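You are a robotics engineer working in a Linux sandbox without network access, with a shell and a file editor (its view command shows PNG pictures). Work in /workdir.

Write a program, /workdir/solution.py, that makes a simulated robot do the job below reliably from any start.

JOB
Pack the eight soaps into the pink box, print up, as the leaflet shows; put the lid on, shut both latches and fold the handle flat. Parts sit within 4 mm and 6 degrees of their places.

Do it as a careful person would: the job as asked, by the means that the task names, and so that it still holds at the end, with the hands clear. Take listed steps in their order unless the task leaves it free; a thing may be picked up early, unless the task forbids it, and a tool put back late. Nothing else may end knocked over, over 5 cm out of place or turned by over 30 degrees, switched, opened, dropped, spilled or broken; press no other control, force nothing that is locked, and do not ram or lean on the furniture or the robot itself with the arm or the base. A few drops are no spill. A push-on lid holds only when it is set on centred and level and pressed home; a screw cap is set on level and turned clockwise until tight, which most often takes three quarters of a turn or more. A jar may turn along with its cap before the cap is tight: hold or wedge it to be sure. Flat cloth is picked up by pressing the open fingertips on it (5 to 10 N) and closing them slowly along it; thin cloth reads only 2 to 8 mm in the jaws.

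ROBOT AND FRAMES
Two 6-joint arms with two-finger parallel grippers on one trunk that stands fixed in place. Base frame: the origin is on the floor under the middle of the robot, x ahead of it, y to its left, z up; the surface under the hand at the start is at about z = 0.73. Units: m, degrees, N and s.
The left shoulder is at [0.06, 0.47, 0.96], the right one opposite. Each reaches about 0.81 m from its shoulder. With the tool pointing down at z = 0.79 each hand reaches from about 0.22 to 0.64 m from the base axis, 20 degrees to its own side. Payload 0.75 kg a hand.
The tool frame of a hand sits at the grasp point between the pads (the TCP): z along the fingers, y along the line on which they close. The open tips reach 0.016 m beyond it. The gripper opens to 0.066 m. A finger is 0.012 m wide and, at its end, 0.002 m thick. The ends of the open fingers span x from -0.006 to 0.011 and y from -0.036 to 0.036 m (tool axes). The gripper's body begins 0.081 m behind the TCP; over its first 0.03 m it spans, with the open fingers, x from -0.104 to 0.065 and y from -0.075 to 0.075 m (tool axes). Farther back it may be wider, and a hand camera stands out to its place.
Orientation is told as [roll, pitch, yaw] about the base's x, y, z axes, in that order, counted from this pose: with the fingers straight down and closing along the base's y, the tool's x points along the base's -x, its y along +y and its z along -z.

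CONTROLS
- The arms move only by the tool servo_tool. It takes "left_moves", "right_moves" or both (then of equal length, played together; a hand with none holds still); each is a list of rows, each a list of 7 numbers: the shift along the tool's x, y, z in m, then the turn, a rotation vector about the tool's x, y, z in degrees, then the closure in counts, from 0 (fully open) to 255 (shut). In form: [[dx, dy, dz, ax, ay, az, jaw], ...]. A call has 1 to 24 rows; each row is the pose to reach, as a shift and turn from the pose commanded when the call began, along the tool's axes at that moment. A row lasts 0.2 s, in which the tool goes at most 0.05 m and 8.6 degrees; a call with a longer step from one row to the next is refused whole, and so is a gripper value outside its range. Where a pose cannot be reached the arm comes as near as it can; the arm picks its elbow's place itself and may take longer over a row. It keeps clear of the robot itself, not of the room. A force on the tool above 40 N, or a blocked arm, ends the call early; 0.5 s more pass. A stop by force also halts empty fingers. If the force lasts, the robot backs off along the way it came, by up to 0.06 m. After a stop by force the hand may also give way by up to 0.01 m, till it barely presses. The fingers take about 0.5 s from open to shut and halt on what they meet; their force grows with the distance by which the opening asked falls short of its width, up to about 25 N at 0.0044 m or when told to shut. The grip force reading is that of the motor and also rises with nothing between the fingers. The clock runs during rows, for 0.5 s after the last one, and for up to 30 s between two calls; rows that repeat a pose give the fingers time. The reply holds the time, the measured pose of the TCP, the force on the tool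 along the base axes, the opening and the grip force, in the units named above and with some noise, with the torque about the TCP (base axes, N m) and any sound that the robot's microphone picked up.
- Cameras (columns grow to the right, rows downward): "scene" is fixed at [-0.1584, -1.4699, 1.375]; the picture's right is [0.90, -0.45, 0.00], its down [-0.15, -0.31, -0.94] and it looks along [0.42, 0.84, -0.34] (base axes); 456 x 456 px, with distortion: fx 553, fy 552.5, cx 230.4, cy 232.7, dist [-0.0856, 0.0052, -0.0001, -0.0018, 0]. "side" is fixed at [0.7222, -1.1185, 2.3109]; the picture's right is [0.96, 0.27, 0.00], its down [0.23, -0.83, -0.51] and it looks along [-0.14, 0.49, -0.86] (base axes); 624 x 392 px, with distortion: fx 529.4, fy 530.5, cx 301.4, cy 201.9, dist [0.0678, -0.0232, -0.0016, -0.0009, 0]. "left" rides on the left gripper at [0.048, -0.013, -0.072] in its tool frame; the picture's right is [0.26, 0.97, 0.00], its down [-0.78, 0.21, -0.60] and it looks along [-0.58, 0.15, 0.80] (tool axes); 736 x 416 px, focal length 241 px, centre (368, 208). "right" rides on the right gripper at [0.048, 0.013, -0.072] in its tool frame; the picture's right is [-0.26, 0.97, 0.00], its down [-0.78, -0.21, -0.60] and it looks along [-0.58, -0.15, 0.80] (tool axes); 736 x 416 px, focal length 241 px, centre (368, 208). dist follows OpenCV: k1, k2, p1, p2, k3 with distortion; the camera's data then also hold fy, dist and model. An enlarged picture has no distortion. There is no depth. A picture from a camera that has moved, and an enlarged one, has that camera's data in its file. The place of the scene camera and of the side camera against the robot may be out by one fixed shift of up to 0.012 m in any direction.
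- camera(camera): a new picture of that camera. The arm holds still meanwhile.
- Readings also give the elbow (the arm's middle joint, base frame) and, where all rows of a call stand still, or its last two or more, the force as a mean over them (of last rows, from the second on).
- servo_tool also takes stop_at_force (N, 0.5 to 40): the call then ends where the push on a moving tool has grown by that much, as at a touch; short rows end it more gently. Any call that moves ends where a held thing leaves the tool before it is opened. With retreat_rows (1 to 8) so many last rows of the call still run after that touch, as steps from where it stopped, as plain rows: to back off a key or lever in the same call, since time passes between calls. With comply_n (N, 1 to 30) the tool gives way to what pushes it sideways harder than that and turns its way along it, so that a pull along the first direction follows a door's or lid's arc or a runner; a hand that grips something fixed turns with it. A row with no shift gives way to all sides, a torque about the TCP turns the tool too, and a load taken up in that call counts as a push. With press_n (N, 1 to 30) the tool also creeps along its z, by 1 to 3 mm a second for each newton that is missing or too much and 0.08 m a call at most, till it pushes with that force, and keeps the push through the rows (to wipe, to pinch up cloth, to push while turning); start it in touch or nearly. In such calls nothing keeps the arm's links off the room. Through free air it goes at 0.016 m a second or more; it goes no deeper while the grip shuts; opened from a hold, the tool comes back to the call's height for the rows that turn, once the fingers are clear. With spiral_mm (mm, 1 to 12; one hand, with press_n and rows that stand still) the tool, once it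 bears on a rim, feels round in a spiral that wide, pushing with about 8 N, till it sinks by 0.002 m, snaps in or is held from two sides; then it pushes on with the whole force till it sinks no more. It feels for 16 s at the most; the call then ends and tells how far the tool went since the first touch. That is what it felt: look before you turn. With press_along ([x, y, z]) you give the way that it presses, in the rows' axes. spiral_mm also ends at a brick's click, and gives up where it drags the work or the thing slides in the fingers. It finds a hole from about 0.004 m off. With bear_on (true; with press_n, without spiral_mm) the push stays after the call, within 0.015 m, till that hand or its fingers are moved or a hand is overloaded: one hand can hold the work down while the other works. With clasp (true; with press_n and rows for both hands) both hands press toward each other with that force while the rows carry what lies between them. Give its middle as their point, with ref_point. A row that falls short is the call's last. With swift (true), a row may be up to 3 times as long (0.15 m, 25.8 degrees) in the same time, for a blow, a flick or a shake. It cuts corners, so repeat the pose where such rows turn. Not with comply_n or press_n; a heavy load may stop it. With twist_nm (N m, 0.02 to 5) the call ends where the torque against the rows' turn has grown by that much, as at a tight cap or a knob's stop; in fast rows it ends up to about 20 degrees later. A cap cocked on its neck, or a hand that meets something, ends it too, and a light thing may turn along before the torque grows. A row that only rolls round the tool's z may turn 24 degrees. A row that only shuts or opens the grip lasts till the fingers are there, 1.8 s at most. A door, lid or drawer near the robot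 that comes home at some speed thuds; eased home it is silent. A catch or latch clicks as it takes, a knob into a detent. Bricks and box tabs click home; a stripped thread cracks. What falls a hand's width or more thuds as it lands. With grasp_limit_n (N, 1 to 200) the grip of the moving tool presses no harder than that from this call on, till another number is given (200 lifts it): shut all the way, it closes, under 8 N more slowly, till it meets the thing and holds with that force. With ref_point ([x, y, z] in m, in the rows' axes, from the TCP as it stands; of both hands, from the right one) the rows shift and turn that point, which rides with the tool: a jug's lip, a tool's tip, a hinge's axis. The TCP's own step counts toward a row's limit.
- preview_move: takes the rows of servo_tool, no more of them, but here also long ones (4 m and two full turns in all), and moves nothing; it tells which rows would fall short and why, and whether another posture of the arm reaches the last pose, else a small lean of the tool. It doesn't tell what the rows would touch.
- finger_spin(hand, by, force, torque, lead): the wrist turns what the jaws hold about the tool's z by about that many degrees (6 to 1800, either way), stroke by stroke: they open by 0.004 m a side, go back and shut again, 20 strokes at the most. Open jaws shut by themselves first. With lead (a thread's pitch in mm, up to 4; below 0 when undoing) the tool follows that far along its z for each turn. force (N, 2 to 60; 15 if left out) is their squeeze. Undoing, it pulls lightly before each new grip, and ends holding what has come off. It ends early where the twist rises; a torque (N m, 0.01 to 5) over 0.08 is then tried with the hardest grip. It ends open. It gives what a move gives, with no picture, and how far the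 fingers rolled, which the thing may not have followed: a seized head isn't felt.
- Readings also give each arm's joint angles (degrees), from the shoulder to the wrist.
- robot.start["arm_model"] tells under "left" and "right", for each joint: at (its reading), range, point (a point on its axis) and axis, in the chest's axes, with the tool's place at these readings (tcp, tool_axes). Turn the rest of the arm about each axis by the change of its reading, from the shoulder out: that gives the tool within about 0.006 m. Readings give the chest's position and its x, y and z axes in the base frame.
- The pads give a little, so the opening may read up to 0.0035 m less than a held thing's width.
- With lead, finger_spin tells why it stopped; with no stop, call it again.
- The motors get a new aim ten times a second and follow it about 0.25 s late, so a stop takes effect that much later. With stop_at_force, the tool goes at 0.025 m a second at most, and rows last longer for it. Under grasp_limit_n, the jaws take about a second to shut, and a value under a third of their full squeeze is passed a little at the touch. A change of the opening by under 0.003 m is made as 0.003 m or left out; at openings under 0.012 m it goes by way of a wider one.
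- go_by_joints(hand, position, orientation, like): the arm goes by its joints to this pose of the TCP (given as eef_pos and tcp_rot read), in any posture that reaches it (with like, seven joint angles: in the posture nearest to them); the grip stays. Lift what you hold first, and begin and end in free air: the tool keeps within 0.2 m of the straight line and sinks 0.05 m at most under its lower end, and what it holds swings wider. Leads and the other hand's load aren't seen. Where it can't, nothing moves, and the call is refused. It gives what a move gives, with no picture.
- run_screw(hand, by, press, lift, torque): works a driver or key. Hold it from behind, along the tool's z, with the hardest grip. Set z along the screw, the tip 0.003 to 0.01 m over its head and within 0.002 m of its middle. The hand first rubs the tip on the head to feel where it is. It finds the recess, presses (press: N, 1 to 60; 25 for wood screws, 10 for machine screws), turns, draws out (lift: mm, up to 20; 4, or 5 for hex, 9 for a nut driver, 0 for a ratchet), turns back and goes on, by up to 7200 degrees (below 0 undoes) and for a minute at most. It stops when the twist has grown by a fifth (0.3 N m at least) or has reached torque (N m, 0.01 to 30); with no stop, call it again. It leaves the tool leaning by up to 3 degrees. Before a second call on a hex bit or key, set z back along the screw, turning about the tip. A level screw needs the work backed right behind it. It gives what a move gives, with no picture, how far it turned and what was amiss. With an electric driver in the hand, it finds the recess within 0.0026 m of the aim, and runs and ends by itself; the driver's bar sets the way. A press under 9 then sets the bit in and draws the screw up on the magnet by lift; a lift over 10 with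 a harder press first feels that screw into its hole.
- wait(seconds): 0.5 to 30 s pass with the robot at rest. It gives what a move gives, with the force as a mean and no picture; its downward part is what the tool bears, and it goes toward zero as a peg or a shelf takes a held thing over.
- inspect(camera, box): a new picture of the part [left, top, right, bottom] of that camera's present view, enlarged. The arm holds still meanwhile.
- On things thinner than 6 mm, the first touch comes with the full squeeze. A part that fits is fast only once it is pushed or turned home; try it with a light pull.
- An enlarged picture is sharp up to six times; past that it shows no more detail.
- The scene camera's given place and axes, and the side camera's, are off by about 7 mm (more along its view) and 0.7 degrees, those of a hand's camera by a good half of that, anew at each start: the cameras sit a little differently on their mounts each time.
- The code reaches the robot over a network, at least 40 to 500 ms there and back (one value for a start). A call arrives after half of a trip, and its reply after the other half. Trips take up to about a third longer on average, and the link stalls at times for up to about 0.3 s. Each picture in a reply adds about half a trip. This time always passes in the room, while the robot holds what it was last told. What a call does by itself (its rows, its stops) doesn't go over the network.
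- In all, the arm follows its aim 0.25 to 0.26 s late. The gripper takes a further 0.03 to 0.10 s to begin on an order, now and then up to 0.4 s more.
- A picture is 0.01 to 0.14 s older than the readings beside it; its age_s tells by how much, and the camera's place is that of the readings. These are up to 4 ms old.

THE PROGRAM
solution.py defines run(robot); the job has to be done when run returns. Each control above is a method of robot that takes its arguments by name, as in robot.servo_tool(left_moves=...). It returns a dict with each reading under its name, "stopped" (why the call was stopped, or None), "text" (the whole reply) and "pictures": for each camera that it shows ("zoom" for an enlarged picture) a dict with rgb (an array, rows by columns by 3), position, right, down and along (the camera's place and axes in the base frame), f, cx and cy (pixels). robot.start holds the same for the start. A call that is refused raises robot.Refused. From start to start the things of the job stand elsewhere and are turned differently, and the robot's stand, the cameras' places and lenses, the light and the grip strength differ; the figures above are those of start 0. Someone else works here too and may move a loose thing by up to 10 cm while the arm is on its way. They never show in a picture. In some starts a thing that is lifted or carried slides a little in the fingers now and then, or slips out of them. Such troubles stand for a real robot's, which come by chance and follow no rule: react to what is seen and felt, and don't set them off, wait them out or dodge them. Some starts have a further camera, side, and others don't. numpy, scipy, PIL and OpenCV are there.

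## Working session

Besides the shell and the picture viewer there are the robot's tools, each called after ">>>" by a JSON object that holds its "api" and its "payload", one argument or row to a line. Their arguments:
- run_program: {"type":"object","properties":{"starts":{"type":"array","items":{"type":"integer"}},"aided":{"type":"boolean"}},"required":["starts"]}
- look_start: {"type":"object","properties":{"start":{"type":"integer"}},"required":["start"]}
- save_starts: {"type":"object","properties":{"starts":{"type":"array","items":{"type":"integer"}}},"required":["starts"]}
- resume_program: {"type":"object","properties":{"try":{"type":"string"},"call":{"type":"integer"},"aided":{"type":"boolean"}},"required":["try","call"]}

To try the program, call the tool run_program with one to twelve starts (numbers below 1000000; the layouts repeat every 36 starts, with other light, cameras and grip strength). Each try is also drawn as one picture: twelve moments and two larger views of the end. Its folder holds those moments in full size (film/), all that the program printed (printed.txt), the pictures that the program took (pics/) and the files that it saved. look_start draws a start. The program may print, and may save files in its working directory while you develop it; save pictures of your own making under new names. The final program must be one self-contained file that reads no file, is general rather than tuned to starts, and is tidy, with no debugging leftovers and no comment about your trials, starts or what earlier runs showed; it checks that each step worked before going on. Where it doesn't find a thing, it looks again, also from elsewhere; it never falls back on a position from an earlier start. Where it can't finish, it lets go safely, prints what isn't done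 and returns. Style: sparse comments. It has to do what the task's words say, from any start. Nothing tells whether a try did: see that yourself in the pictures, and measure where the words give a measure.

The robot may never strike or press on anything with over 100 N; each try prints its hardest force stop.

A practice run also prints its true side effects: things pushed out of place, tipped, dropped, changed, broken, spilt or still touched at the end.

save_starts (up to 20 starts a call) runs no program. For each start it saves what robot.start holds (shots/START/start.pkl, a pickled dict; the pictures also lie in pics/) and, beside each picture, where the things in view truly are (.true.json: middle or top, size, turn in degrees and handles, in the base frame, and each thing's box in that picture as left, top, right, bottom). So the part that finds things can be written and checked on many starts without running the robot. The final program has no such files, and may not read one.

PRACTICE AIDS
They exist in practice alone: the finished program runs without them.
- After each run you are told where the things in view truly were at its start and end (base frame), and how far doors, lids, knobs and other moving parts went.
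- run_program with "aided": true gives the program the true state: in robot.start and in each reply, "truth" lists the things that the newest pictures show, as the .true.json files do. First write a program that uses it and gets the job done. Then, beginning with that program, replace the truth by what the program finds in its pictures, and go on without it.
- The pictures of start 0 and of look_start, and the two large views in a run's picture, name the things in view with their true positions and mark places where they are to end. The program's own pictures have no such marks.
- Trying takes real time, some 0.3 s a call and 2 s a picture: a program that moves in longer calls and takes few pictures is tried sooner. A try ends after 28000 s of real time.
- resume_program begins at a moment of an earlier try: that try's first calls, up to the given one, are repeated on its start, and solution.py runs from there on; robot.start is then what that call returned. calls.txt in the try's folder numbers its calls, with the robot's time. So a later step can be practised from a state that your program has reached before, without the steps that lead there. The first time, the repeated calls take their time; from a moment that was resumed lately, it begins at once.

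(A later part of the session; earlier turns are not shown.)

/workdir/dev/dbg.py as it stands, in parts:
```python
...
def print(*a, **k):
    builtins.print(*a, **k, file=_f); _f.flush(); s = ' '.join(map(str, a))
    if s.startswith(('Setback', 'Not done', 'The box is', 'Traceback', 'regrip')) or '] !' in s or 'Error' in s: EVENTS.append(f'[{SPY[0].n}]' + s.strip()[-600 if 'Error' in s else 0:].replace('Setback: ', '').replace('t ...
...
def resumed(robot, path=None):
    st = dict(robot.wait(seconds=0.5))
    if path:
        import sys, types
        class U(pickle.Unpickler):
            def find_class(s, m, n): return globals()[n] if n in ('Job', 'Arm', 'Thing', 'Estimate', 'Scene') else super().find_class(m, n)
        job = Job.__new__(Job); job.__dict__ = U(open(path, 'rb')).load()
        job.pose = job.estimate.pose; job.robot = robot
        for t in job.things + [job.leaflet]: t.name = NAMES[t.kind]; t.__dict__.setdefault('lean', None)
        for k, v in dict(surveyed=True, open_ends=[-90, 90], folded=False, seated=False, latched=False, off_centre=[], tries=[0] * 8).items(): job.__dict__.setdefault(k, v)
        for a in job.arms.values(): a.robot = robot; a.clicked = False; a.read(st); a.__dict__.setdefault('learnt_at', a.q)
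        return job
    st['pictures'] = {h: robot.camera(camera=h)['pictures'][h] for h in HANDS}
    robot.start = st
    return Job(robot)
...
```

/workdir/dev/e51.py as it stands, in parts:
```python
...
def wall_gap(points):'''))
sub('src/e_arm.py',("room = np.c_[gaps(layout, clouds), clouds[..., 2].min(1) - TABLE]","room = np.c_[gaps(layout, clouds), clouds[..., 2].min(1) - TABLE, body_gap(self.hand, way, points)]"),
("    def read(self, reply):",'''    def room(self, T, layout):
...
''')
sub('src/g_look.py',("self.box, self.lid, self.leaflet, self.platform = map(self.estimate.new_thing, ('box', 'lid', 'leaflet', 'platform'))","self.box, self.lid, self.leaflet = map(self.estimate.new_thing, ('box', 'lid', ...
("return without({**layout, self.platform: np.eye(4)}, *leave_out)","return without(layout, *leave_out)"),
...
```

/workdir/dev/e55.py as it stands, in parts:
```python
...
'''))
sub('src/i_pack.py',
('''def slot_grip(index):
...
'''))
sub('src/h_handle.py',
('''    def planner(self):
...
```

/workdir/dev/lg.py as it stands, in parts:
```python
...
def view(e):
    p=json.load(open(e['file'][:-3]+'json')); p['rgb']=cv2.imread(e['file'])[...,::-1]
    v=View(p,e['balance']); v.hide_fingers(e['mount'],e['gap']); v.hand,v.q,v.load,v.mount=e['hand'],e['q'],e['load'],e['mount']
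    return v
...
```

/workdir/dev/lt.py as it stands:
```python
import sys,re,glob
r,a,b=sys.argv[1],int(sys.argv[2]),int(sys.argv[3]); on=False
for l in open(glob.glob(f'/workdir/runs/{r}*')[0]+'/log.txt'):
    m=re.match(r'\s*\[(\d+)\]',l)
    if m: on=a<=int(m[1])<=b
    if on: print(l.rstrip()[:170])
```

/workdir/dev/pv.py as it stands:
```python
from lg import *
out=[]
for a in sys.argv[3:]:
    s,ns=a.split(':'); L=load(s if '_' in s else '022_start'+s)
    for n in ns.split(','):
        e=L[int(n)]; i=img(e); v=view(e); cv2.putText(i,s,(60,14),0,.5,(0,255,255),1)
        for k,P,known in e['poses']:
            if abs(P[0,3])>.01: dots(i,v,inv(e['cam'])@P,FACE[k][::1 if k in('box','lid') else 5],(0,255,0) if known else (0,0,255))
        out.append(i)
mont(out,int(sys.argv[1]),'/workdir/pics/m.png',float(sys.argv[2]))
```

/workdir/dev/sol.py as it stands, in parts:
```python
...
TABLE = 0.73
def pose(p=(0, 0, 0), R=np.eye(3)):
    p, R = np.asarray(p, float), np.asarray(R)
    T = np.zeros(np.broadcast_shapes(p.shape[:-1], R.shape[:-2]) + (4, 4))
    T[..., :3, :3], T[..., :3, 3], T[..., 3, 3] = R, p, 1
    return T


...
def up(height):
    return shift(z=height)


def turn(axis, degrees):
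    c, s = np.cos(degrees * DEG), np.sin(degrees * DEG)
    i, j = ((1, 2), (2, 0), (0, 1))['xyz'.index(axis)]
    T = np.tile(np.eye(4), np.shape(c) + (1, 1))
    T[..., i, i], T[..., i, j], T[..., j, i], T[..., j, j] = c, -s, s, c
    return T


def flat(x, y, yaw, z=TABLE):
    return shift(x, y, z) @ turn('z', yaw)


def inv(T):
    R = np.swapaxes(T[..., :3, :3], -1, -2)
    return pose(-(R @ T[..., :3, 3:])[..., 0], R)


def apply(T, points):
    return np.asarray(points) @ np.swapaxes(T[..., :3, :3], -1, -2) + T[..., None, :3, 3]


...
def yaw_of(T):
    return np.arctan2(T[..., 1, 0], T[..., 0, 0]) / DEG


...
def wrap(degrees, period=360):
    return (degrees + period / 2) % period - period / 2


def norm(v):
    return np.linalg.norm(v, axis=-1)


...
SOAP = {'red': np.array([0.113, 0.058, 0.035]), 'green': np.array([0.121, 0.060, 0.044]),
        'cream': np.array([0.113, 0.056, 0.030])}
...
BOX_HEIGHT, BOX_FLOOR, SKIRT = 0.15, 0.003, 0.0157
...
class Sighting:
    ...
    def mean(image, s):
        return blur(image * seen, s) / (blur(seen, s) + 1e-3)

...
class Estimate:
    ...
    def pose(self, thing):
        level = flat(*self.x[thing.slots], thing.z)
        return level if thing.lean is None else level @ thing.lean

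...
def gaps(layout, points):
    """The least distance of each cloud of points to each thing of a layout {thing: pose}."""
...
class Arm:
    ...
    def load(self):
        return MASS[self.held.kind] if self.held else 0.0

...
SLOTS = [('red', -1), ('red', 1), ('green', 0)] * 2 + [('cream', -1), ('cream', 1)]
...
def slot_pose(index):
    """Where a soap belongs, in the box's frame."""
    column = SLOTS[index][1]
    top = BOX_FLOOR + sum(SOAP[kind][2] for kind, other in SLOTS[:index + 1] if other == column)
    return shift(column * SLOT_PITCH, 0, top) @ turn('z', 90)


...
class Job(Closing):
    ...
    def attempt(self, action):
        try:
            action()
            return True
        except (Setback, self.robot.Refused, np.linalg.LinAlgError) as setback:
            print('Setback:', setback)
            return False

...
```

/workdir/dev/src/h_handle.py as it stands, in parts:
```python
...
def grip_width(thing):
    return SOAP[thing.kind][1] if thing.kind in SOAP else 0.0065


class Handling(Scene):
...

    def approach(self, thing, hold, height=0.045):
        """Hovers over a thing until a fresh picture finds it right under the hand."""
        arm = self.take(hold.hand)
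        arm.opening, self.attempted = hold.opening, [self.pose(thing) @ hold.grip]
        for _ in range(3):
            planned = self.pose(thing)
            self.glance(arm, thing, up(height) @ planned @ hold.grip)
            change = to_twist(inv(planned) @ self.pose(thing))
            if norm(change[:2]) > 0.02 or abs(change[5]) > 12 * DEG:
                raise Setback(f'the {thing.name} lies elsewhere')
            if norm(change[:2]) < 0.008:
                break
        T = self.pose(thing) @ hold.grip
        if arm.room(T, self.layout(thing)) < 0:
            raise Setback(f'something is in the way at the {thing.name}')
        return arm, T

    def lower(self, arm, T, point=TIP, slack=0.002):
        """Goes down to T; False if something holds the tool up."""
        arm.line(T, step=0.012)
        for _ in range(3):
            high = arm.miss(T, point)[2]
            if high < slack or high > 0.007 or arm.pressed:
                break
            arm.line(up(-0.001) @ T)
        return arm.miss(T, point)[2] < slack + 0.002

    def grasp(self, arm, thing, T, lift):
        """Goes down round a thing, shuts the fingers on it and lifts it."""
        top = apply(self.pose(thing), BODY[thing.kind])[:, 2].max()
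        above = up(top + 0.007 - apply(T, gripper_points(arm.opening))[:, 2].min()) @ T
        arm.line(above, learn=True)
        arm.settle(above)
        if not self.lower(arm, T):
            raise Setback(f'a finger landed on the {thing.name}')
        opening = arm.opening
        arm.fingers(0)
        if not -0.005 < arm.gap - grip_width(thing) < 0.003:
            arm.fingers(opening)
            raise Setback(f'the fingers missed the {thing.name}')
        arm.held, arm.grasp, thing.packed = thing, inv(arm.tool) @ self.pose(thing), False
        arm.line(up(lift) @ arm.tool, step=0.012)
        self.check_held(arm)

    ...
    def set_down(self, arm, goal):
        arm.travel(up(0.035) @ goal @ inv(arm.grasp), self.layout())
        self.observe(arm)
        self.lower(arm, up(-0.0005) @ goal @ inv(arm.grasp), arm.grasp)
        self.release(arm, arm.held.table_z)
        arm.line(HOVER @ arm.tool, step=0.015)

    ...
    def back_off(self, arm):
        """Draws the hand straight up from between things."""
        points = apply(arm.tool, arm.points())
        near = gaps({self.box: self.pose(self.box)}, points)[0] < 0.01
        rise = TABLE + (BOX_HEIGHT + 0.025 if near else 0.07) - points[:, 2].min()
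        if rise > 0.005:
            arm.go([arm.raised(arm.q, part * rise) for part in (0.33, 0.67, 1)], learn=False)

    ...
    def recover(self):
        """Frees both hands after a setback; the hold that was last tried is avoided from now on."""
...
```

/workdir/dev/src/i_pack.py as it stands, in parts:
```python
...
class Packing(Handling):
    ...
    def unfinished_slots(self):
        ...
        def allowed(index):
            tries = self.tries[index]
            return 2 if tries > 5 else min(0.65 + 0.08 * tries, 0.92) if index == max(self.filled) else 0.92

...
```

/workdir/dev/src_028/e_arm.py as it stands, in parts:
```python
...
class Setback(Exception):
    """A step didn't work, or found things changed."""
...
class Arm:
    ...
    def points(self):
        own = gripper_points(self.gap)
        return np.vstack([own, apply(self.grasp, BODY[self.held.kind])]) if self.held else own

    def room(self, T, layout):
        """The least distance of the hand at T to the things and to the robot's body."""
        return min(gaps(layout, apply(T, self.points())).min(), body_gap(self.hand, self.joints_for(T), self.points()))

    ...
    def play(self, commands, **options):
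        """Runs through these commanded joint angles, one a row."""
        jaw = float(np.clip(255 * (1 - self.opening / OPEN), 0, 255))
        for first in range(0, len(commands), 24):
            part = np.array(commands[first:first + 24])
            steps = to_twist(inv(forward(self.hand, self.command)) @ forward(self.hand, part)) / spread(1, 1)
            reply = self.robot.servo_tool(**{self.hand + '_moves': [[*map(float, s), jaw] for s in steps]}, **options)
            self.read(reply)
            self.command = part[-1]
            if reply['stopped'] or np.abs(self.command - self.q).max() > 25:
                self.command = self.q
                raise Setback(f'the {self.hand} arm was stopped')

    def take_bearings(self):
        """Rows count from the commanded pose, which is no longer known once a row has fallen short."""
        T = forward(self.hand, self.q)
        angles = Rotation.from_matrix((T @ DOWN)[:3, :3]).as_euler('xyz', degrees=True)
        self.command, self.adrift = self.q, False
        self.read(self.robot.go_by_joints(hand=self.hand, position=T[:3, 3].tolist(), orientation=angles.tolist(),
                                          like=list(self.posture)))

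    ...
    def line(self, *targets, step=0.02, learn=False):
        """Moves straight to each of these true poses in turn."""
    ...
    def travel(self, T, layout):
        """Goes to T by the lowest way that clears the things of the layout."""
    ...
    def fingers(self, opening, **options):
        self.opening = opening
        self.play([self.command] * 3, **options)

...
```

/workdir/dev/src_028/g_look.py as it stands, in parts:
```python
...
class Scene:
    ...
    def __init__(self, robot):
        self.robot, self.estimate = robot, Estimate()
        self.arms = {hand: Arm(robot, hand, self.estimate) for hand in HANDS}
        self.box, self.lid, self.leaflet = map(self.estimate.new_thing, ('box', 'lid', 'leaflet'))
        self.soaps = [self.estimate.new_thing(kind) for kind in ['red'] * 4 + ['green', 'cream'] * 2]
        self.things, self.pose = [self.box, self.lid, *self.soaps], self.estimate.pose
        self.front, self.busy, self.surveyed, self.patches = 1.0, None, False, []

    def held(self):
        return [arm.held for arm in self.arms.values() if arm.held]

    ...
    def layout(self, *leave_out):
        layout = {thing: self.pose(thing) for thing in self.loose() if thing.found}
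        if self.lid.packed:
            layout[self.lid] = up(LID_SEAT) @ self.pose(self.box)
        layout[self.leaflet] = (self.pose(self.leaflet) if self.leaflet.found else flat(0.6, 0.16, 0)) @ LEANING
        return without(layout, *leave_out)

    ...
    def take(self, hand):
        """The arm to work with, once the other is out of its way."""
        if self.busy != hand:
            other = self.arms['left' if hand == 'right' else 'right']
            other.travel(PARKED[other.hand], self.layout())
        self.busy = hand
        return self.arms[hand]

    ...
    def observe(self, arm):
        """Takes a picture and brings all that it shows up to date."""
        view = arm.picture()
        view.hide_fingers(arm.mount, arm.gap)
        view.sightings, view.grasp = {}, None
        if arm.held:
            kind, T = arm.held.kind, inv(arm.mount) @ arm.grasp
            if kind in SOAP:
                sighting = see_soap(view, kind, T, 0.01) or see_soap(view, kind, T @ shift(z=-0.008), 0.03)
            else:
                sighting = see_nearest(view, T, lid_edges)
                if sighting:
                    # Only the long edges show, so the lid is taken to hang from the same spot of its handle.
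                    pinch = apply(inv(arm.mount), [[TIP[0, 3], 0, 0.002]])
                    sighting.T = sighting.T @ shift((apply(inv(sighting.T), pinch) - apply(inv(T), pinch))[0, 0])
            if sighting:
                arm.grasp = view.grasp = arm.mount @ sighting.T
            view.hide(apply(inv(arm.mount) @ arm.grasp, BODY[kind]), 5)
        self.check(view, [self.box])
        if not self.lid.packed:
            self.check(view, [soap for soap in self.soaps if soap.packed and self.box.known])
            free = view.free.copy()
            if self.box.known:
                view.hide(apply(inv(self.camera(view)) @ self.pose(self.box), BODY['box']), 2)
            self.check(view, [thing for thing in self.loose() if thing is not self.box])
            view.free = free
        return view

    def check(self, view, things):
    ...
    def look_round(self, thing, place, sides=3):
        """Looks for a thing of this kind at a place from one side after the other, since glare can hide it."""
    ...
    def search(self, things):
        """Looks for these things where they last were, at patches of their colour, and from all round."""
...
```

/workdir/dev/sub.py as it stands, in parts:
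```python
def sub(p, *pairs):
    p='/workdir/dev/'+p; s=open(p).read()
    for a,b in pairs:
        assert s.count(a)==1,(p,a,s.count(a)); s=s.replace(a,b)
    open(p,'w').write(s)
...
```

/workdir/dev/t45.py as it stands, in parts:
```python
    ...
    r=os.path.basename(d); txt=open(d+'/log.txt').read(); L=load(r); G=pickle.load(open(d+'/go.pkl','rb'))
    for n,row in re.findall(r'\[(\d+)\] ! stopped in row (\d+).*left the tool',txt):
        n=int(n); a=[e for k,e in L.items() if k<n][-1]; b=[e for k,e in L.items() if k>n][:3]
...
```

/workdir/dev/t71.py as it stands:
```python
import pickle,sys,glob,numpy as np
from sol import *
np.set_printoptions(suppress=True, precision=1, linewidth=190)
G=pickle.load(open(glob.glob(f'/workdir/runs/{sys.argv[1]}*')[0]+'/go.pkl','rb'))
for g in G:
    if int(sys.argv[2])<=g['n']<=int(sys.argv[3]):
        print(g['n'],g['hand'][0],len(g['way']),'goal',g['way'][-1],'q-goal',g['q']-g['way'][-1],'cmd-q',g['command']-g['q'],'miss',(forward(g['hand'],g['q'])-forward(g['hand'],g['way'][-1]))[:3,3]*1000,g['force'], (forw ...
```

```bash
cd /workdir/dev; cat > t73.py <<'E'
# last true offset of each packed soap, from the truth in the logged pictures
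import pickle,sys,glob
from sol import *
np.set_printoptions(suppress=True, precision=1, linewidth=190)
allo=[]
for d in sorted(sum((glob.glob(f'/workdir/runs/{r}_start*') for r in sys.argv[1:]),[])):
    LOG=pickle.load(open(d+'/log.pkl','rb')); last={}
    for l in LOG:
        tr=l.get('truth') or []
        b=[t for t in tr if t['name']=='storage box']
        if not b or l.get('load'): continue
        B=flat(*b[0]['centre'][:2],b[0]['yaw']); E=l['poses'][0][1]
        B=B@turn('z',180*((inv(B)@E)[0,0]<0))
        for t in tr:
            if t['name']!='soap pack': continue
            for i in range(8):
                S=B@slot_pose(i); c=(S@up(-SOAP[SLOTS[i][0]][2]/2))[:3,3]; o=S[:3,:3].T@(np.array(t['centre'])-c)*1000
                if norm(o)<14: last[i]=(o,wrap(t['yaw']-yaw_of(S),180),l['n'])
    print(d[-12:],'box',B[:2,3]*100,' '.join(f"{norm(last[i][0]):.1f}/{abs(last[i][1]):.0f}" if i in last else '-' for i in range(8)), [last[i][2] for i in sorted(last)])
    allo+=[(i,*o,a) for i,(o,a,n) in last.items()]
allo=np.array(allo)
for i in range(8):
    m=allo[allo[:,0]==i]; print(i,'mean',m[:,1:].mean(0),'std',m[:,1:].std(0),'max',norm(m[:,1:4]).max().round(1))
E
python t73.py 028 029; python lt.py 029_start222 60 330 | cut -c1-150 | grep -v "^   \[.*sees [bl]" | head -90
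```

```text
028_start181 box [ 43.2 -22.8] 0.8/0 2.4/0 0.0/0 0.6/0 1.1/0 0.0/0 0.3/0 2.0/0 [594, 594, 594, 594, 594, 594, 594, 594]
028_start191 box [ 43.8 -31.9] 0.6/0 0.6/0 0.0/1 0.9/0 1.2/1 0.0/1 1.4/0 0.3/0 [686, 686, 686, 686, 686, 686, 686, 686]
028_start194 box [ 41.1 -28.2] 2.2/1 0.5/0 1.4/1 1.5/0 1.0/0 0.0/1 1.6/0 0.9/1 [623, 623, 623, 623, 623, 623, 623, 623]
028_start195 box [ 44.7 -23. ] 1.0/1 1.2/0 1.0/0 1.0/0 1.2/0 1.0/0 0.2/1 1.1/0 [642, 642, 642, 642, 642, 642, 642, 642]
028_start196 box [ 37.4 -25.7] 1.0/1 1.5/1 0.0/0 1.2/1 2.4/1 1.0/0 2.4/0 1.1/1 [647, 647, 647, 647, 647, 647, 647, 647]
028_start197 box [ 40.1 -27.2] 1.4/1 1.3/0 1.4/1 1.8/0 2.5/0 0.0/0 1.3/1 - [439, 439, 439, 439, 439, 439, 439]
028_start198 box [ 43.9 -23.6] 1.4/0 1.8/1 1.0/0 1.3/0 1.1/0 1.4/0 0.9/0 0.3/1 [525, 525, 525, 525, 525, 525, 525, 525]
028_start200 box [ 42.5 -26.3] 1.0/1 0.8/1 0.0/0 1.7/1 0.9/0 1.0/0 0.8/0 1.5/0 [562, 562, 562, 562, 562, 562, 562, 562]
028_start208 box [ 42.2 -26.1] 1.4/0 2.0/0 1.4/1 1.8/0 1.2/0 1.0/1 2.5/1 0.3/1 [633, 633, 633, 633, 633, 633, 633, 633]
028_start212 box [ 45.5 -28. ] 1.7/1 2.1/2 0.0/0 0.6/0 3.0/1 1.0/0 1.3/0 2.3/0 [581, 581, 581, 581, 581, 581, 581, 581]
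028_start214 box [ 40.  -20.7] 2.3/0 2.1/1 1.4/0 1.5/0 1.1/1 1.0/1 1.0/0 1.4/0 [619, 619, 619, 619, 619, 619, 619, 619]
028_start215 box [ 40.2 -27.2] 1.7/2 1.4/1 1.4/1 2.5/1 1.4/0 0.0/1 1.6/0 2.2/1 [588, 588, 588, 588, 588, 588, 588, 588]
029_start216 box [ 49.  -25.1] 0.8/0 0.9/0 1.0/1 0.9/0 1.7/0 0.0/0 0.7/1 1.7/1 [570, 570, 570, 570, 570, 570, 570, 570]
029_start218 box [ 40.4 -24.7] 0.8/1 1.5/1 1.4/0 1.7/0 0.8/0 1.0/1 1.5/1 0.6/1 [710, 710, 710, 710, 710, 710, 710, 710]
029_start219 box [ 43.2 -23.9] 1.2/0 1.3/0 1.0/0 0.6/0 0.9/0 1.0/0 2.3/0 0.7/0 [567, 567, 567, 567, 567, 567, 567, 567]
029_start220 box [ 46.5 -26.6] 2.0/1 0.5/1 1.4/0 1.0/1 0.5/1 1.0/0 1.9/0 1.2/0 [528, 528, 528, 528, 528, 528, 528, 528]
029_start221 box [ 45.  -25.6] 1.5/0 1.1/1 1.4/0 1.1/1 1.1/1 0.0/0 2.2/0 1.0/0 [555, 555, 555, 555, 555, 555, 555, 555]
029_start222 box [ 50.8 -23.3] 2.2/2 2.2/0 1.0/1 4.0/1 0.7/0 1.4/0 2.0/0 1.2/0 [643, 643, 643, 643, 643, 643, 643, 643]
029_start223 box [ 42.4 -28.9] 2.7/1 1.6/0 0.0/0 0.9/0 0.8/0 1.0/0 2.1/0 0.7/0 [645, 645, 645, 645, 645, 645, 645, 645]
029_start224 box [ 42.4 -26.2] 2.3/0 2.2/0 1.0/1 1.6/0 1.8/0 2.2/1 0.3/1 1.1/0 [539, 539, 539, 539, 539, 539, 539, 539]
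029_start225 box [ 48.5 -28.9] 0.9/1 1.6/0 0.0/1 1.0/0 0.9/0 0.0/0 1.5/0 0.7/0 [719, 719, 719, 719, 719, 719, 719, 719]
029_start226 box [ 42.7 -30.9] 2.3/0 1.7/1 1.0/0 1.7/0 1.7/1 1.0/1 3.0/0 0.6/0 [547, 547, 547, 547, 547, 547, 547, 547]
029_start228 box [ 45.4 -27.3] 0.8/1 0.8/2 1.4/1 2.2/0 1.0/0 1.0/1 0.7/1 1.6/0 [557, 557, 557, 557, 557, 557, 557, 557]
029_start229 box [ 38.6 -26.9] 1.5/0 1.0/1 0.0/0 1.2/0 1.2/0 1.0/1 1.1/0 1.1/1 [599, 599, 599, 599, 599, 599, 599, 599]
0 mean [ 0.2 -0.5 -0.5  0. ] std [0.6 1.3 0.  0.9] max 2.7
1 mean [-0.1 -0.5 -0.5  0. ] std [0.9 1.  0.  0.9] max 2.4
2 mean [-0.1 -0.4  0.   0.4] std [0.7 0.6 0.  0.5] max 1.4
3 mean [-0.1 -0.8 -0.5 -0.1] std [0.7 1.1 0.  0.5] max 4.0
4 mean [-0.   0.6 -0.5 -0. ] std [0.8 0.9 0.  0.5] max 3.0
5 mean [-0.2 -0.1  0.   0.4] std [0.5 0.8 0.  0.5] max 2.2
6 mean [ 0.3 -1.   0.   0.3] std [0.9 0.8 0.  0.5] max 3.0
7 mean [-0.1  0.3  0.   0.3] std [1.  0.7 0.  0.5] max 2.3
   [71] r sees   tip in red [-18.4   0.1 -14.8] [   0.4  -14.5 -179.5]
placing [-11.   0.] 0.0048
   [79] r sees   tip in red [-18.4   0.1 -14.8] [   0.6  -14.7 -179.6]
settled [3.9 1.7 6.5] [ 2.6  2.6 -3.8]
   [86] r sees   tip in red [-18.4   0.1 -14.8] [   0.6  -14.7 -179.6]
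settled [ 2.3 -0.4  2.5] [ 3.4  2.1 -3.2]
   [93] r sees   tip in red [-18.4   0.1 -14.8] [   0.5  -14.7 -179.6]
settled [1.5 1.  3.7] [ 1.9  0.7 -3.3]
   [95] r sees r0.85
PACKED 0 [2.  2.2] 0.2 true (array([ 2.7,  2.1, -0.5]), np.float64(0.0))
-- checkpoint 98 cpu 12 wall 191
regrip [14.   21.    0.03] 0.0029283104982899266
Setback: the fingers missed the red soap
regrip [14.   21.    0.03] 0.0029283104982899266
Setback: the fingers missed the red soap
move red carry left [0.274 0.214] [0.27 0.08] 90.0
   [122] l sees r0.95
   [127] l sees   tip in red [  0.1   0.1 -18. ] [  0.1  -0.6 180. ]
   [130] l sees   tip in red [  0.    0.2 -18.1] [ -0.2  -0.9 180. ]
   [138] r sees
   [141] r sees r0.96
Setback: the red soap lies elsewhere
   [144] r sees r0.95
   [151] r sees   tip in red [ 16.7   0.1 -12.7] [  0.1 -15.2   0.2]
placing [-12.   0.] 0.0051
   [162] r sees   tip in red [ 16.7   0.1 -12.6] [  0.2 -15.1   0.2]
settled [ 0.3 -0.2  1.5] [-0.6  0.3 -2.1]
   [164] r sees r0.81
PACKED 1 [ 0.  -1.4] 0.5 true (array([-0.7, -1. , -0.5]), np.float64(0.0))
-- checkpoint 167 cpu 28 wall 322
   [170] r sees g0.96
   [178] r sees   tip in green [  6.3  -0.1 -13. ] [ 0.1 -8.7  0.5]
   [180] r sees   tip in green [  6.3  -0.1 -13. ] [ 0.2 -8.7  0.5]
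placing [0. 0.] 0.0095
   [184] r sees r0.94  tip in green [  6.4  -0.1 -13. ] [ 0.2 -8.8  0.5]
settled [-0.2 -0.6  1.8] [-0.9  1.1 -1.3]
   [186] r sees r0.93 g0.91
PACKED 2 [-0.3 -0.4] 0.7 true (array([ 0., -1.,  0.]), np.float64(1.0))
-- checkpoint 189 cpu 29 wall 352
move red carry left [0.485 0.051] [ 0.37 -0.02] -90.0
   [192] l sees r0.96 r0.94
   [201] l sees   tip in red [ -0.4  -0.  -15.6] [  0.1 -14.5   0.2]
   [203] l sees   tip in red [ -0.3  -0.1 -15.6] [ -0.2 -14.6   0.1]
move red carry left [ 0.372 -0.021] [ 0.37 -0.02] 0.0
   [211] l sees r0.93
   [217] l sees   tip in red [ -0.7   0.  -15.7] [ -0.  -29.5   0.2]
   [219] l sees   tip in red [ -0.6   0.1 -15.6] [  0.  -29.6   0.4]
   [227] r sees r0.95
   [236] r sees   tip in red [  3.4  -0.1 -14.5] [   1.2   -0.6 -179.4]
   [239] r sees   tip in red [  3.5  -0.  -14.4] [   0.7   -0.3 -179.6]
placing [-3.  0.] 0.0046
   [246] r sees g0.68  tip in red [  3.3  -0.  -14.5] [   0.8   -1.5 -179.7]
settled [-0.3 -0.6  0.5] [2.8 3.5 8.9]
   [248] r sees r0.90 g0.69
PACKED 3 [-0.7 -2.2] 0.4 true (array([-0.2, -4. , -0.5]), np.float64(1.0))
-- checkpoint 251 cpu 43 wall 457
move red carry left [0.594 0.053] [ 0.37 -0.02] 180.0
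   [254] l sees r0.91
   [262] l sees   tip in red [  0.9   0.1 -22.7] [  0.  -29.3 180. ]
   [265] l sees   tip in red [  1.1   0.  -22.5] [ -0.  -29.2 179.8]
   [273] r sees r0.93
   [281] r sees   tip in red [ -0.9   0.3 -16.4] [ 1.  -0.2  0.2]
placing [-6.  0.] 0.0054
   [289] r sees   tip in red [ -0.9   0.2 -16.5] [ 0.7 -0.7  0.1]
settled [0.5 0.1 1.1] [0.7 1.  2.5]
   [291] r sees r0.86
PACKED 4 [-0.2  0.6] 0.4 true (array([-0.8, -0. , -0.5]), np.float64(0.0))
-- checkpoint 294 cpu 47 wall 519
move green carry left [0.459 0.197] [0.33 0.02] -90.0
   [297] l sees g0.96
   [308] l sees   tip in green [ -0.2  -0.3 -19. ] [-0.6  0.6  0.3]
   [310] l sees   tip in green [ -0.1  -0.3 -19. ] [-0.7  0.3  0.2]
   [318] r sees g0.90
   [330] r sees   tip in green [ -3.9  -0.2 -13.5] [0.2 0.5 0.2]
```

```bash
cd /workdir/dev; cat > t74.py <<'E'
import re,sys,glob,numpy as np
np.set_printoptions(suppress=True, precision=2, linewidth=190)
R=[]
for d in sorted(sum((glob.glob(f'/workdir/runs/{r}_start*') for r in sys.argv[1:]),[])):
    for l in open(d+'/log.txt'):
        m=re.match(r'PACKED (\d) \[(.*?)\] (\S+) true \(array\(\[(.*?)\]\), np.float64\((.*?)\)',l)
        if m:
            e=np.array(m.group(2).split(),float); t=np.array(m.group(4).split(','),float)
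            if abs(e[1])<30: R.append([int(m.group(1)),*e,*t[:2],int(d[-3:])])
R=np.array(R); err=R[:,3:5]-R[:,1:3]
for i in range(8):
    k=R[:,0]==i; print(i,k.sum(),'est mean',R[k,1:3].mean(0),'std',R[k,1:3].std(0),'err mean',err[k].mean(0),'std',err[k].std(0))
n=np.hypot(R[:,1],R[:,2]); print(np.histogram(n,[0,1,1.5,2,2.3,2.6,3,4,30])[0])
print(R[n>1.9])
E
python t74.py 026 028 029
```

```text
0 38 est mean [0.35 0.14] std [0.91 1.17] err mean [ 0.04 -0.46] std [0.65 0.49]
1 38 est mean [-0.28 -0.36] std [0.82 0.98] err mean [0.1  0.03] std [0.63 0.6 ]
2 37 est mean [0.02 0.02] std [0.66 0.76] err mean [ 0.05 -0.17] std [0.49 0.51]
3 35 est mean [ 0.03 -0.37] std [0.68 0.96] err mean [-0.03 -0.44] std [0.6  0.53]
4 34 est mean [-0.13  0.55] std [0.64 0.71] err mean [ 0.15 -0.15] std [0.64 0.41]
5 34 est mean [-0.17 -0.02] std [0.59 0.56] err mean [ 0.1  -0.23] std [0.44 0.64]
6 34 est mean [ 0.22 -0.55] std [0.64 0.62] err mean [ 0.15 -0.39] std [0.62 0.67]
7 33 est mean [-0.21  0.31] std [0.62 0.64] err mean [-0.03  0.  ] std [0.61 0.45]
[157  74  34   7   5   2   4   0]
[[  3.    0.9  -1.8   1.7  -2.4 122. ]
 [  0.    0.7   1.9   1.1   1.6 123. ]
 [  3.    1.    2.1   0.1   1.7 136. ]
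 [  0.   -0.6   2.2  -1.9   2.  142. ]
 [  0.   -0.3   1.9  -0.    0.7 146. ]
 [  7.   -1.6   1.8  -2.7   1.7 146. ]
 [  1.    0.9  -1.8   1.3  -0.7 147. ]
 [  1.   -1.4   1.6  -1.    2.1 181. ]
 [  1.    1.   -3.    2.3  -2.5 194. ]
 [  2.    0.6   3.    1.6   3.8 195. ]
 [  1.   -2.8  -1.2  -4.3  -1.9 214. ]
 [  3.    0.8  -1.9   0.6  -2.4 218. ]
 [  0.    2.    2.2   2.7   2.1 222. ]
 [  3.   -0.7  -2.2  -0.2  -4.  222. ]
 [  0.    3.    0.8   2.4   0.1 223. ]
 [  0.   -0.4  -2.3   0.   -3.6 223. ]
 [  0.   -1.    1.7  -0.4   2.2 224. ]
 [  0.    1.7  -1.8   1.5  -2.5 226. ]
 [  1.   -1.5  -1.3  -2.2  -2.4 226. ]
 [  6.    0.9  -2.    1.4  -3.5 226. ]
 [  0.    2.3   1.3   2.7   0.2 228. ]]
```

```bash
cd /workdir; for d in runs/02[1-9]_start*; do grep -B2 "left the tool" $d/log.txt | cut -c1-62 | tr -s ' ' | tr '\n' '|' | sed "s/^/${d#runs/} /; s/|--|/\n     /g; s/tip in//g; s/stopped in//g; s/hand): the held[^|]*//g"; grep -q "left the tool" $d/log.txt && echo; done; grep -l "has slipped" runs/02[1-9]_start*/log.txt
```

```text
022_start102  [174] r sees  red [ 0.6 -0. -16.3] [ 0.6 -0.3 | [175] ! heard: thud| [175] !  row 10 (right |
022_start105 move red carry right [ 0.555 -0.068] [0.45 0.02] -150.0| [119] r sees r0.91 | [130] !  row 8 (right |
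024_start105 -- checkpoint 156 cpu 35 wall 311| [159] r sees r0.97 | [165] !  row 9 (right | [216] r sees r0.95 | [221] !  row 9 (right | [419] l sees  cream [ 2.6 -0.2 -18.4] [-0.9 -1.1 | [420] !  row 8 (left | [492] r sees c0.93 | [499] !  row 8 (right |
024_start107  [105] r sees  red [ 4.4 0.2 -9.9] [ 0.1 -8.4 -0.2]|placing [10. -2.] 0.0039| [106] !  row 6 (right |
024_start110 -- checkpoint 165 cpu 31 wall 327| [167] r sees g0.92 | [171] !  row 8 (right | [409] r sees  cream [ -3.9 -0.3 -20.3] [ 0.2 0.1 | [410] !  row 6 (right | [606] r sees lost:l | [607] !  row 10 (right |
024_start111  [375] l sees c0.96 | [386] l sees  cream [ -0.7 -0. -20. ] [ 0. -0.| [387] !  row 9 (left |
024_start125  [257] l sees r0.97 | [262] l sees  red [ -1.2 0.2 -18.2] [ -0.2 -0.6 | [263] !  row 18 (left |
026_start122 move red carry right [ 0.552 -0.036] [ 0.27 -0.51] 90.0| [55] r sees r0.83 | [61] !  row 8 (right |
026_start123  [383] l sees  cream [ -1. -0.1 -15.7] [-1. -0.6 | [392] r sees c0.96 | [402] !  row 9 (right |
026_start127  [195] r sees g0.96 | [203] r sees  green [ -4.5 -0.2 -13.4] [ -0.2 -| [204] !  row 4 (right |
026_start140  [251] r sees r0.97 g0.92 | [259] r sees  red [ -1.6 0. -16.9] [ 0.5 0.4 | [260] !  row 8 (right |
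026_start143  [211] r sees  red [ -1. 0.1 -13.6] [ -0. 0.| [212] ! heard: thud| [212] !  row 7 (right |
028_start181 move red carry left [0.327 0.396] [0.27 0.04] -30.0| [171] l sees r0.94 c0.84 | [176] !  row 7 (left |
028_start195  [128] r sees r0.95 | [134] r sees  red [-15.1 0.1 -13.9] [ 0.3 -14.| [135] !  row 5 (right | [226] l sees  red [ 3.2 -0.1 -18.5] [-0.4 0.1 -0| [227] !  row 24 (left |Setback: the left arm was stopped| [228] !  row 1 (left |
028_start196  [272] r sees  green [ -1.1 -0. -15.2] [0.6 1. 0.| [273] ! heard: thud| [273] !  row 11 (right |
028_start197  [279] r sees r0.97 | [288] r sees  red [ -6. 0.1 -15.8] [ -0.4 0.1 | [289] !  row 6 (right | [401] r sees  cream [ -1.5 -0.2 -16.7] [ 0. | [402] !  row 4 (right |
028_start208 -- checkpoint 202 cpu 84 wall 480| [205] r sees g0.95 | [213] !  row 9 (right |
028_start212  [275] l sees c0.95  green [ 2.4 -0.1 -16.9] [ -0. | [283] r sees g0.87 | [287] !  row 7 (right | [329] l sees  cream [ 0.4 -0.3 -18.8] [-0.8 -0.9 | [330] !  row 13 (left |
028_start215  [270] r sees g0.91 c0.92 | [280] r sees c0.91 NOT IN HAND| [281] !  row 1 (right |
029_start218 move red carry left [0.461 0.119] [0.37 0.02] 30.0| [122] l sees r0.93 | [132] !  row 9 (left | [291] l sees r0.85 | [299] !  row 10 (left |
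029_start223 move cream carry left [0.379 0.203] [0.31 0.02] 0.0| [394] l sees c0.95 | [403] !  row 8 (left |
029_start225  [196] r sees r0.94 g0.91 | [203] r sees  green [ 3.9 -0.1 -13.5] [-0.1 -8.2 | [204] !  row 5 (right | [438] r sees  cream [ -0.3 -0.1 -13.4] [ -0.4 0.| [439] !  row 6 (right |
029_start229  [324] l sees  green [ 2.7 -0.2 -16.8] [ 0.2 -0.2 | [332] r sees g0.95 | [342] !  row 9 (right |grep: runs/021_start0/log.txt: No such file or directory
grep: runs/021_start0/log.txt: No such file or directory
grep: runs/021_start21/log.txt: No such file or directory
grep: runs/021_start21/log.txt: No such file or directory
grep: runs/021_start8/log.txt: No such file or directory
grep: runs/021_start8/log.txt: No such file or directory
```

```bash
cd /workdir/dev; python t71.py 029_start222 99 120; sed -n 99,121p ../runs/029_start222/calls.txt | tr '\n' ';'; python pv.py 2 0.8 029_start222:93,95,98
```

```text
99 r 1 goal [34.  48.8 66.9 -0.1 46.9 36.3] q-goal [ 0.5  0.3  0.7 -0.3 -0.   0.2] cmd-q [ 0.1 -0.3  0.6 -0.4 -0.5  0. ] miss [-5.1  1.7 -2. ] [1.  0.5 1.5] [ 529. -149.  914.]
100 r 3 goal [34.  38.4 72.8 -0.5 30.6 36.8] q-goal [ 0.  -0.1 -0.2  0.4  0.3 -0.2] cmd-q [-0.4 -0.2  1.  -0.7 -0.9  0.3] miss [-0.6  0.8 -0.2] [0.5 1.7 1.8] [ 534. -151.  799.]
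101 r 1 goal [34.  38.3 72.6 -0.6 30.9 36.9] q-goal [-0.  -0.1 -0.   0.7  0.  -0.4] cmd-q [-0.3 -0.2  1.  -1.1 -0.9  0.7] miss [-0.6  0.6 -0.5] [0.  1.2 1.2] [ 534. -151.  798.]
102 r 1 goal [33.9 38.2 72.6 -0.4 30.9 36.7] q-goal [-0.1 -0.   0.1  0.5 -0.3 -0.4] cmd-q [-0.2 -0.1  0.9 -1.5 -0.6  1. ] miss [ 0.3 -0.2 -0.4] [1.6 0.4 2.2] [ 535. -152.  798.]
103 r 1 goal [34.  34.4 72.8 -0.7 26.6 37. ] q-goal [ 0.2  0.   0.3 -0.4 -0.4  0.4] cmd-q [ 0.1 -0.2  0.7 -1.  -0.3  0.5] miss [-0.7  0.7 -0.6] [1.9 1.4 1.2] [ 534. -151.  764.]
106 r 3 goal [34.2 49.7 65.8 -0.6 48.5 36.2] q-goal [ 0.1 -0.3 -0.7  0.5  0.4 -0.1] cmd-q [-0.1  2.1 -0.2 -0.8 -0.3  0.3] miss [0.5 2.9 1.4] [-1.2  0.5 -2.9] [ 535. -147.  931.]
107 r 1 goal [34.  48.8 66.9 -0.1 46.9 36.3] q-goal [-0.3  0.3  0.6  0.2 -0.7  0.5] cmd-q [-0.1 -0.5  0.3 -0.9 -0.1  0.4] miss [ 1.1 -2.2 -0.2] [0.7 0.8 1.1] [ 535. -153.  916.]
108 r 3 goal [34.  38.4 72.8 -0.5 30.6 36.8] q-goal [ 0.3  0.1  0.3 -0.3 -0.2 -0.1] cmd-q [ 0.2 -0.6  0.2 -1.1 -0.1  0.5] miss [-2.2  1.6 -0.2] [0.8 0.5 2.1] [ 532. -150.  799.]
109 r 1 goal [34.  38.5 73.1 -0.8 30.1 37.1] q-goal [-0.2 -0.3 -0.1  0.1  0.3 -0.5] cmd-q [-0.2 -0.3  0.2 -1.2 -0.3  1. ] miss [-0.1 -2.1 -2.8] [-1.3 -0.4  1.4] [ 534. -154.  796.]
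110 r 1 goal [33.8 38.2 73.1  0.2 30.  36.1] q-goal [-0.  -0.1 -0.   0.7  0.1 -0.4] cmd-q [-0.2 -0.2  0.2 -0.8 -0.4  0.2] miss [-0.8  1.  -0.4] [-1.3 -0.1  1. ] [ 534. -151.  796.]
111 r 1 goal [33.8 38.2 73.   0.2 30.  36. ] q-goal [ 0.   0.   0.1 -0.5 -0.1  0.4] cmd-q [-0.2 -0.3  0.1 -0.7 -0.2  0.4] miss [ 0.1 -0.8 -0.2] [-2.  -2.2  0.5] [ 535. -152.  796.]
112 r 1 goal [33.8 38.2 73.2  0.1 29.8 36.1] q-goal [ 0.  -0.1 -0.  -0.4  0.2  0.5] cmd-q [-0.2 -0.2  0.2 -0.3 -0.5 -0.3] miss [-0.1 -0.8 -0.9] [-4.7 -3.4  1.1] [ 535. -152.  796.]
113 r 1 goal [33.8 38.1 73.1  0.1 29.8 36.1] q-goal [ 0.  -0.1 -0.1  0.2 -0.1 -0.4] cmd-q [-0.2 -0.1  0.3 -0.6 -0.4  0.2] miss [0.4 1.  0.2] [-0.9 -1.3  1.7] [ 535. -151.  796.]
114 r 1 goal [33.9 38.1 73.   0.  29.9 36.2] q-goal [-0.  -0.1  0.1  0.   1.   0.5] cmd-q [-0.2 -0.1  0.2 -0.8 -0.2  0.1] miss [-3.  -2.5 -2.5] [-2.9 -2.7  1.6] [ 532. -154.  793.]
115 r 1 goal [34.  34.4 72.8 -0.7 26.6 37. ] q-goal [ 0.1 -0.4 -1.8  0.3  0.5 -0.6] cmd-q [ 0.1 -0.2  0.1 -1.1 -0.9  0.7] miss [6.1 6.2 5.7] [-3.3 -2.7  2. ] [ 541. -145.  771.]
116 r 1 goal [34.  34.3 72.8 -0.7 26.5 37. ] q-goal [ 0.1 -0.2 -0.4  0.2 -0.2 -0.5] cmd-q [-0.3  1.7  0.6 -1.  -0.2  0.7] miss [1.4 2.5 0.6] [ 4.4  3.  -1.8] [ 536. -149.  765.]
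119 r 3 goal [34.  49.3 65.1 -0.1 48.8 36.2] q-goal [-0.2 -0.3 -0.6 -0.8 -0.5  0.6] cmd-q [-0.1  1.8 -1.  -0.6  0.5  0.4] miss [ 5.7 -1.   2. ] [-0.1 -0.1 -3.1] [ 542. -150.  931.]
120 r 1 goal [-20.2 100.3 105.9   1.5  84.7 -20.7] q-goal [-0.7  0.4  0.4  0.6 -0.5 -0.6] cmd-q [ 0.4  1.1 -0.2 -1.1  0.5  0.7] miss [-0.7 -0.6 -0.3] [ 4.  -1.1  0.6] [ 289. -550. 1032.]
99 155.7 s servo_tool;100 157.9 s servo_tool;101 159.0 s servo_tool;102 160.2 s servo_tool;103 161.9 s servo_tool;104 163.5 s servo_tool;105 165.7 s servo_tool;106 169.5 s servo_tool;107 170.9 s servo_tool;108 173.1 s servo_tool;109 174.2 s servo_tool;110 175.4 s servo_tool;111 176.6 s servo_tool;112 177.7 s servo_tool;113 178.9 s servo_tool;114 180.1 s servo_tool;115 181.8 s servo_tool;116 183.0 s servo_tool;117 184.5 s servo_tool;118 186.9 s servo_tool;119 190.5 s servo_tool;120 206.5 s servo_tool;121 211.1 s servo_tool;
```

View /workdir/pics/m.png

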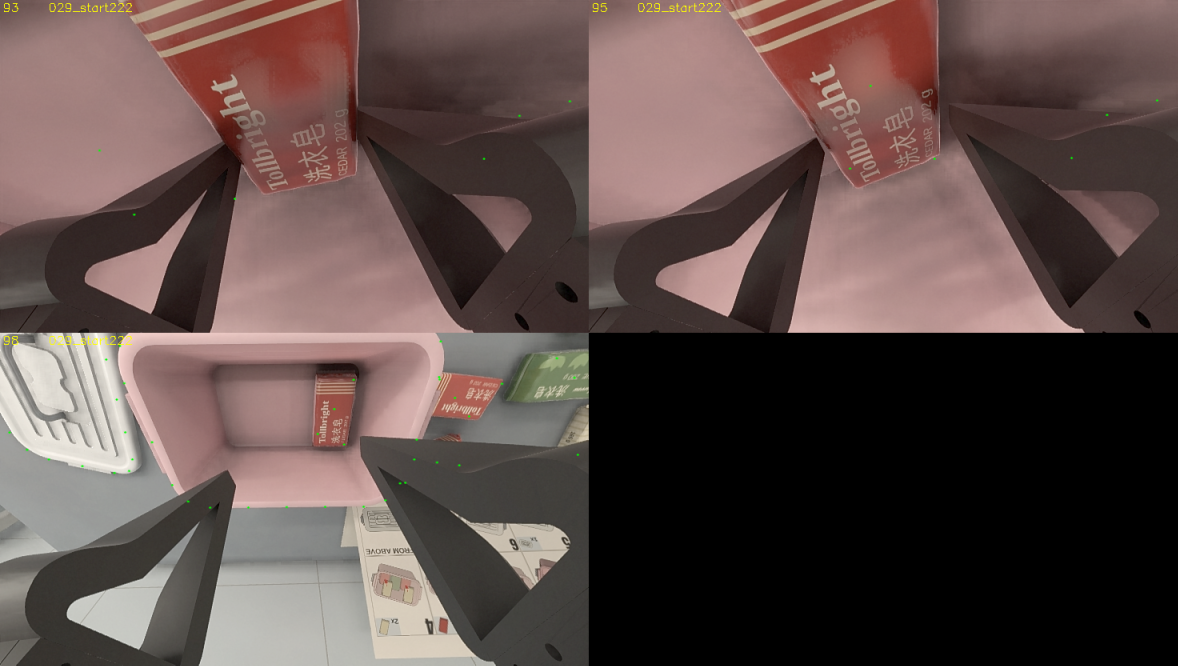

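```bash
cd /workdir/dev; cp -r src src_029; cat > e56.py <<'E'
from sub import *
sub('src/e_arm.py',
("""                self.command = self.q
                raise Setback(f'the {self.hand} arm was stopped')""",
"""                self.command, self.adrift = self.q, True
                raise Setback(f'the {self.hand} arm was stopped')"""),
('''which is no longer known once a row has fallen short."""''','''which is no longer known once a row has fallen short or stopped."""'''))
sub('src/g_look.py',
("self.front, self.busy, self.surveyed, self.patches = 1.0, None, False, []",
 "self.front, self.busy, self.patches = 1.0, None, []\n        self.surveyed = self.box_in_sight = False"),
("""        self.check(view, [self.box])
""","""        self.check(view, [self.box])
        self.box_in_sight = self.box in view.sightings
"""))
sub('src/h_handle.py',
('''    def approach(self, thing, hold, height=0.045):
        """Hovers over a thing until a fresh picture finds it right under the hand."""
        arm = self.take(hold.hand)
        arm.opening, self.attempted = hold.opening, [self.pose(thing) @ hold.grip]
''','''    def near_box(self, points):
        return gaps({self.box: self.pose(self.box)}, points)[0] < 0.1

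    def mind_box(self, arm, T):
        """The right hand works with its back to the box, so it looks at the box before going down beside it."""
        before = self.pose(self.box)
        if arm.hand == 'right' and not self.box_in_sight and self.near_box(apply(T, arm.points())):
            self.look_round(self.box, before[:2, 3], 1)
        self.search([self.box])
        if norm((self.pose(self.box) - before)[:2, 3]) > 0.015:
            raise Setback('the box has been moved')
        self.take(arm.hand)

    def approach(self, thing, hold, height=0.045):
        """Hovers over a thing until a fresh picture finds it right under the hand."""
        arm = self.take(hold.hand)
        if thing is not self.box:
            self.mind_box(arm, self.pose(thing) @ hold.grip)
        arm.opening, self.attempted = hold.opening, [self.pose(thing) @ hold.grip]
'''),
("""            if high < slack or high > 0.007 or arm.pressed:
                break
            arm.line(up(-0.001) @ T)""","""            if -0.006 < high < slack or high > 0.007 or arm.pressed:
                break
            arm.line(up(-0.001) @ T)"""),
("""        opening = arm.opening
        arm.fingers(0)
        if not -0.005 < arm.gap - grip_width(thing) < 0.003:
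""","""        opening, slant = arm.opening, abs((inv(self.pose(thing)) @ T)[2, 1])
        arm.fingers(0)
        print('gap', arm.gap, slant.round(2))  # DEBUG
        if not -0.005 < arm.gap - grip_width(thing) < 0.003 + 0.018 * slant:
"""),
("""        arm.travel(up(0.035) @ goal @ inv(arm.grasp), self.layout())
        self.observe(arm)
""","""        self.mind_box(arm, goal @ inv(arm.grasp))
        arm.travel(up(0.035) @ goal @ inv(arm.grasp), self.layout())
        self.observe(arm)
        if arm.room(goal @ inv(arm.grasp), self.layout()) < -0.006:
            raise Setback(f'the place for the {arm.held.name} is taken')
"""),
("""        near = gaps({self.box: self.pose(self.box)}, points)[0] < 0.01
        rise = TABLE + (BOX_HEIGHT + 0.025 if near else 0.07) - points[:, 2].min()
""","""        rise = TABLE + (BOX_HEIGHT + 0.025 if self.near_box(points) else 0.07) - points[:, 2].min()
"""))
sub('src/i_pack.py',("min(0.65 + 0.08 * tries, 0.92)","min(0.56 + 0.09 * tries, 0.92)"))
sub('dbg.py',("dict(surveyed=True,","dict(box_in_sight=False, surveyed=True,"))
E
python e56.py; cat r7.py; cat > r7.py <<'E'
@guarded
def run(robot):
    job = resumed(robot, '/workdir/runs/029_start222/s98.pkl')
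    for _ in range(3):
        if len(job.filled) < 2: job.attempt(job.pack_next) or job.recover()
E
cd ..; python dev/build.py dev/dbg.py dev/r7.py
```

```text
def true_soap(job, p):
    job.robot.camera(camera='scene')
    s = [t for t in job.robot.truth if t['name'] == 'soap pack']
    t = min(s, key=lambda t: norm(np.array(t['centre'][:2]) - p[:2]))
    return t['centre'], t['yaw'], t['tilt']
@guarded
def run(robot):
    job = resumed(robot, '/workdir/runs/024_start104/s219.pkl')
    soap = min((s for s in job.soaps if not s.packed), key=lambda s: norm(job.pose(s)[:2, 3] - [0.61, -0.007]))
    for hand, tilt, aside, roll, along in (('left', 50, -25, 0, -0.008), ('left', 42, 0, 0, -0.008), ('right', 45, 0, 90, 0.0), ('right', 38, 0, 0, 0.008), ('left', 45, 0, -90, 0), ('right', 50, 25, 90, 0), ('right', 45, 0, 0, 0), ('right', 35, 0, 0, 0)):
        T = job.pose(soap); away = T[:3, 3] - SHOULDER[hand]; heading = np.arctan2(away[1], away[0]) / DEG + aside
        gap = 0.043 * np.cos(tilt * DEG) if roll else 0.02
        grip = turn('z', heading - yaw_of(T)) @ shift(-along) @ turn('y', -tilt) @ DOWN @ turn('z', roll)
        tip = TIP @ shift(0, np.sign(grip[2, 1]) * gap / 2) if roll else TIP
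        hold = Hold('drag', hand, grip @ inv(tip), 1, gap)
        print('=== variant', hand, tilt, aside, roll, along, job.arms[hand].joints_for(T @ hold.grip).round())
        try:
            arm, T = job.approach(soap, hold, 0.035)
            arm.line(up(0.012) @ T, learn=True)
            arm.press(T, 7); arm.press(up(arm.miss(T)[2]) @ T, 14)
            p = job.pose(soap)[:3, 3]; height = arm.miss(T)[2]
            print('pressing', (arm.miss(T) * 1000).round(1), arm.force, arm.gap, true_soap(job, p))
            back = -unit(away * [1, 1, 0])
            for d in (0.01, 0.02, 0.01, -0.004):
                arm.press(up(height) @ pose(d * back) @ T, 14)
                print('dragging', d, (arm.miss(T) * 1000).round(1), arm.force, true_soap(job, p))
                if arm.miss(T)[2] < height - 0.006: break
            arm.line(HOVER @ up(height - arm.miss(T)[2]) @ arm.tool)
            job.glance(arm, soap, arm.tool)
        except Setback as e:
            print('Setback', e); job.recover(); job.search([soap])
```

>>> {"api": "resume_program", "payload": {
  "try": "029_start222",
  "call": 98,
  "aided": true
}}

```text
start 222: the program ran to its end; ended at 294 s after 81 calls; force stops 0; side effects: none; picture: runs/033_start222/film.png
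truly, at the start (base frame, m): storage box middle [0.502, -0.217, 0.805], turned 89.0 degrees; soap pack middle [0.28, 0.212, 0.747], turned -93.0 degrees; soap pack middle [0.488, 0.046, 0.747], turned -97.0 degrees; soap pack middle [0.555, 0.32, 0.745], turned -163.0 degrees; soap pack middle [0.31, -0.083, 0.752], turned 83.0 degrees; soap pack middle [0.464, 0.192, 0.752], turned -88.0 degrees; soap pack middle [0.355, 0.06, 0.747], turned -112.0 degrees; soap pack middle [0.597, 0.045, 0.747], turned 112.0 degrees; soap pack middle [0.377, 0.216, 0.745], turned -80.0 degrees; soap box lid middle [0.448, -0.571, 0.741], turned -18.0 degrees; pink box left latch middle [0.499, -0.373, 0.841], turned to 168.0 degrees (shut 0.0, open 168.0)
truly, at the end (base frame, m): storage box middle [0.501, -0.221, 0.805], turned 88.0 degrees; soap pack middle [0.5, -0.289, 0.75], turned -1.0 degrees; soap pack middle [0.488, 0.046, 0.747], turned -97.0 degrees; soap pack middle [0.555, 0.32, 0.745], turned -163.0 degrees; soap pack middle [0.31, -0.083, 0.752], turned 83.0 degrees; soap pack middle [0.464, 0.192, 0.752], turned -88.0 degrees; soap pack middle [0.504, -0.149, 0.75], turned 178.0 degrees; soap pack middle [0.597, 0.045, 0.747], turned 112.0 degrees; soap pack middle [0.377, 0.216, 0.745], turned -80.0 degrees; soap box lid middle [0.448, -0.571, 0.741], turned -18.0 degrees; pink box left latch middle [0.497, -0.376, 0.841], turned to 167.9 degrees (shut 0.0, open 168.0); soap lid carry handle middle [0.448, -0.571, 0.773], turned to 90.0 degrees (shut 0.0, open 90.0)
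truly, parts that move: pink box left latch turns from 0 (shut) to 168 (open) degrees: 168 at the start, 167.9 to 168 on the way, 167.9 at the end; soap lid carry handle turns from 0 (shut) to 90 (open) degrees: 90 at the start, 90 to 90 on the way, 90 at the end
[1]regrip [14.   21.    0.03] 0.0029283104982899266 wall 218
```

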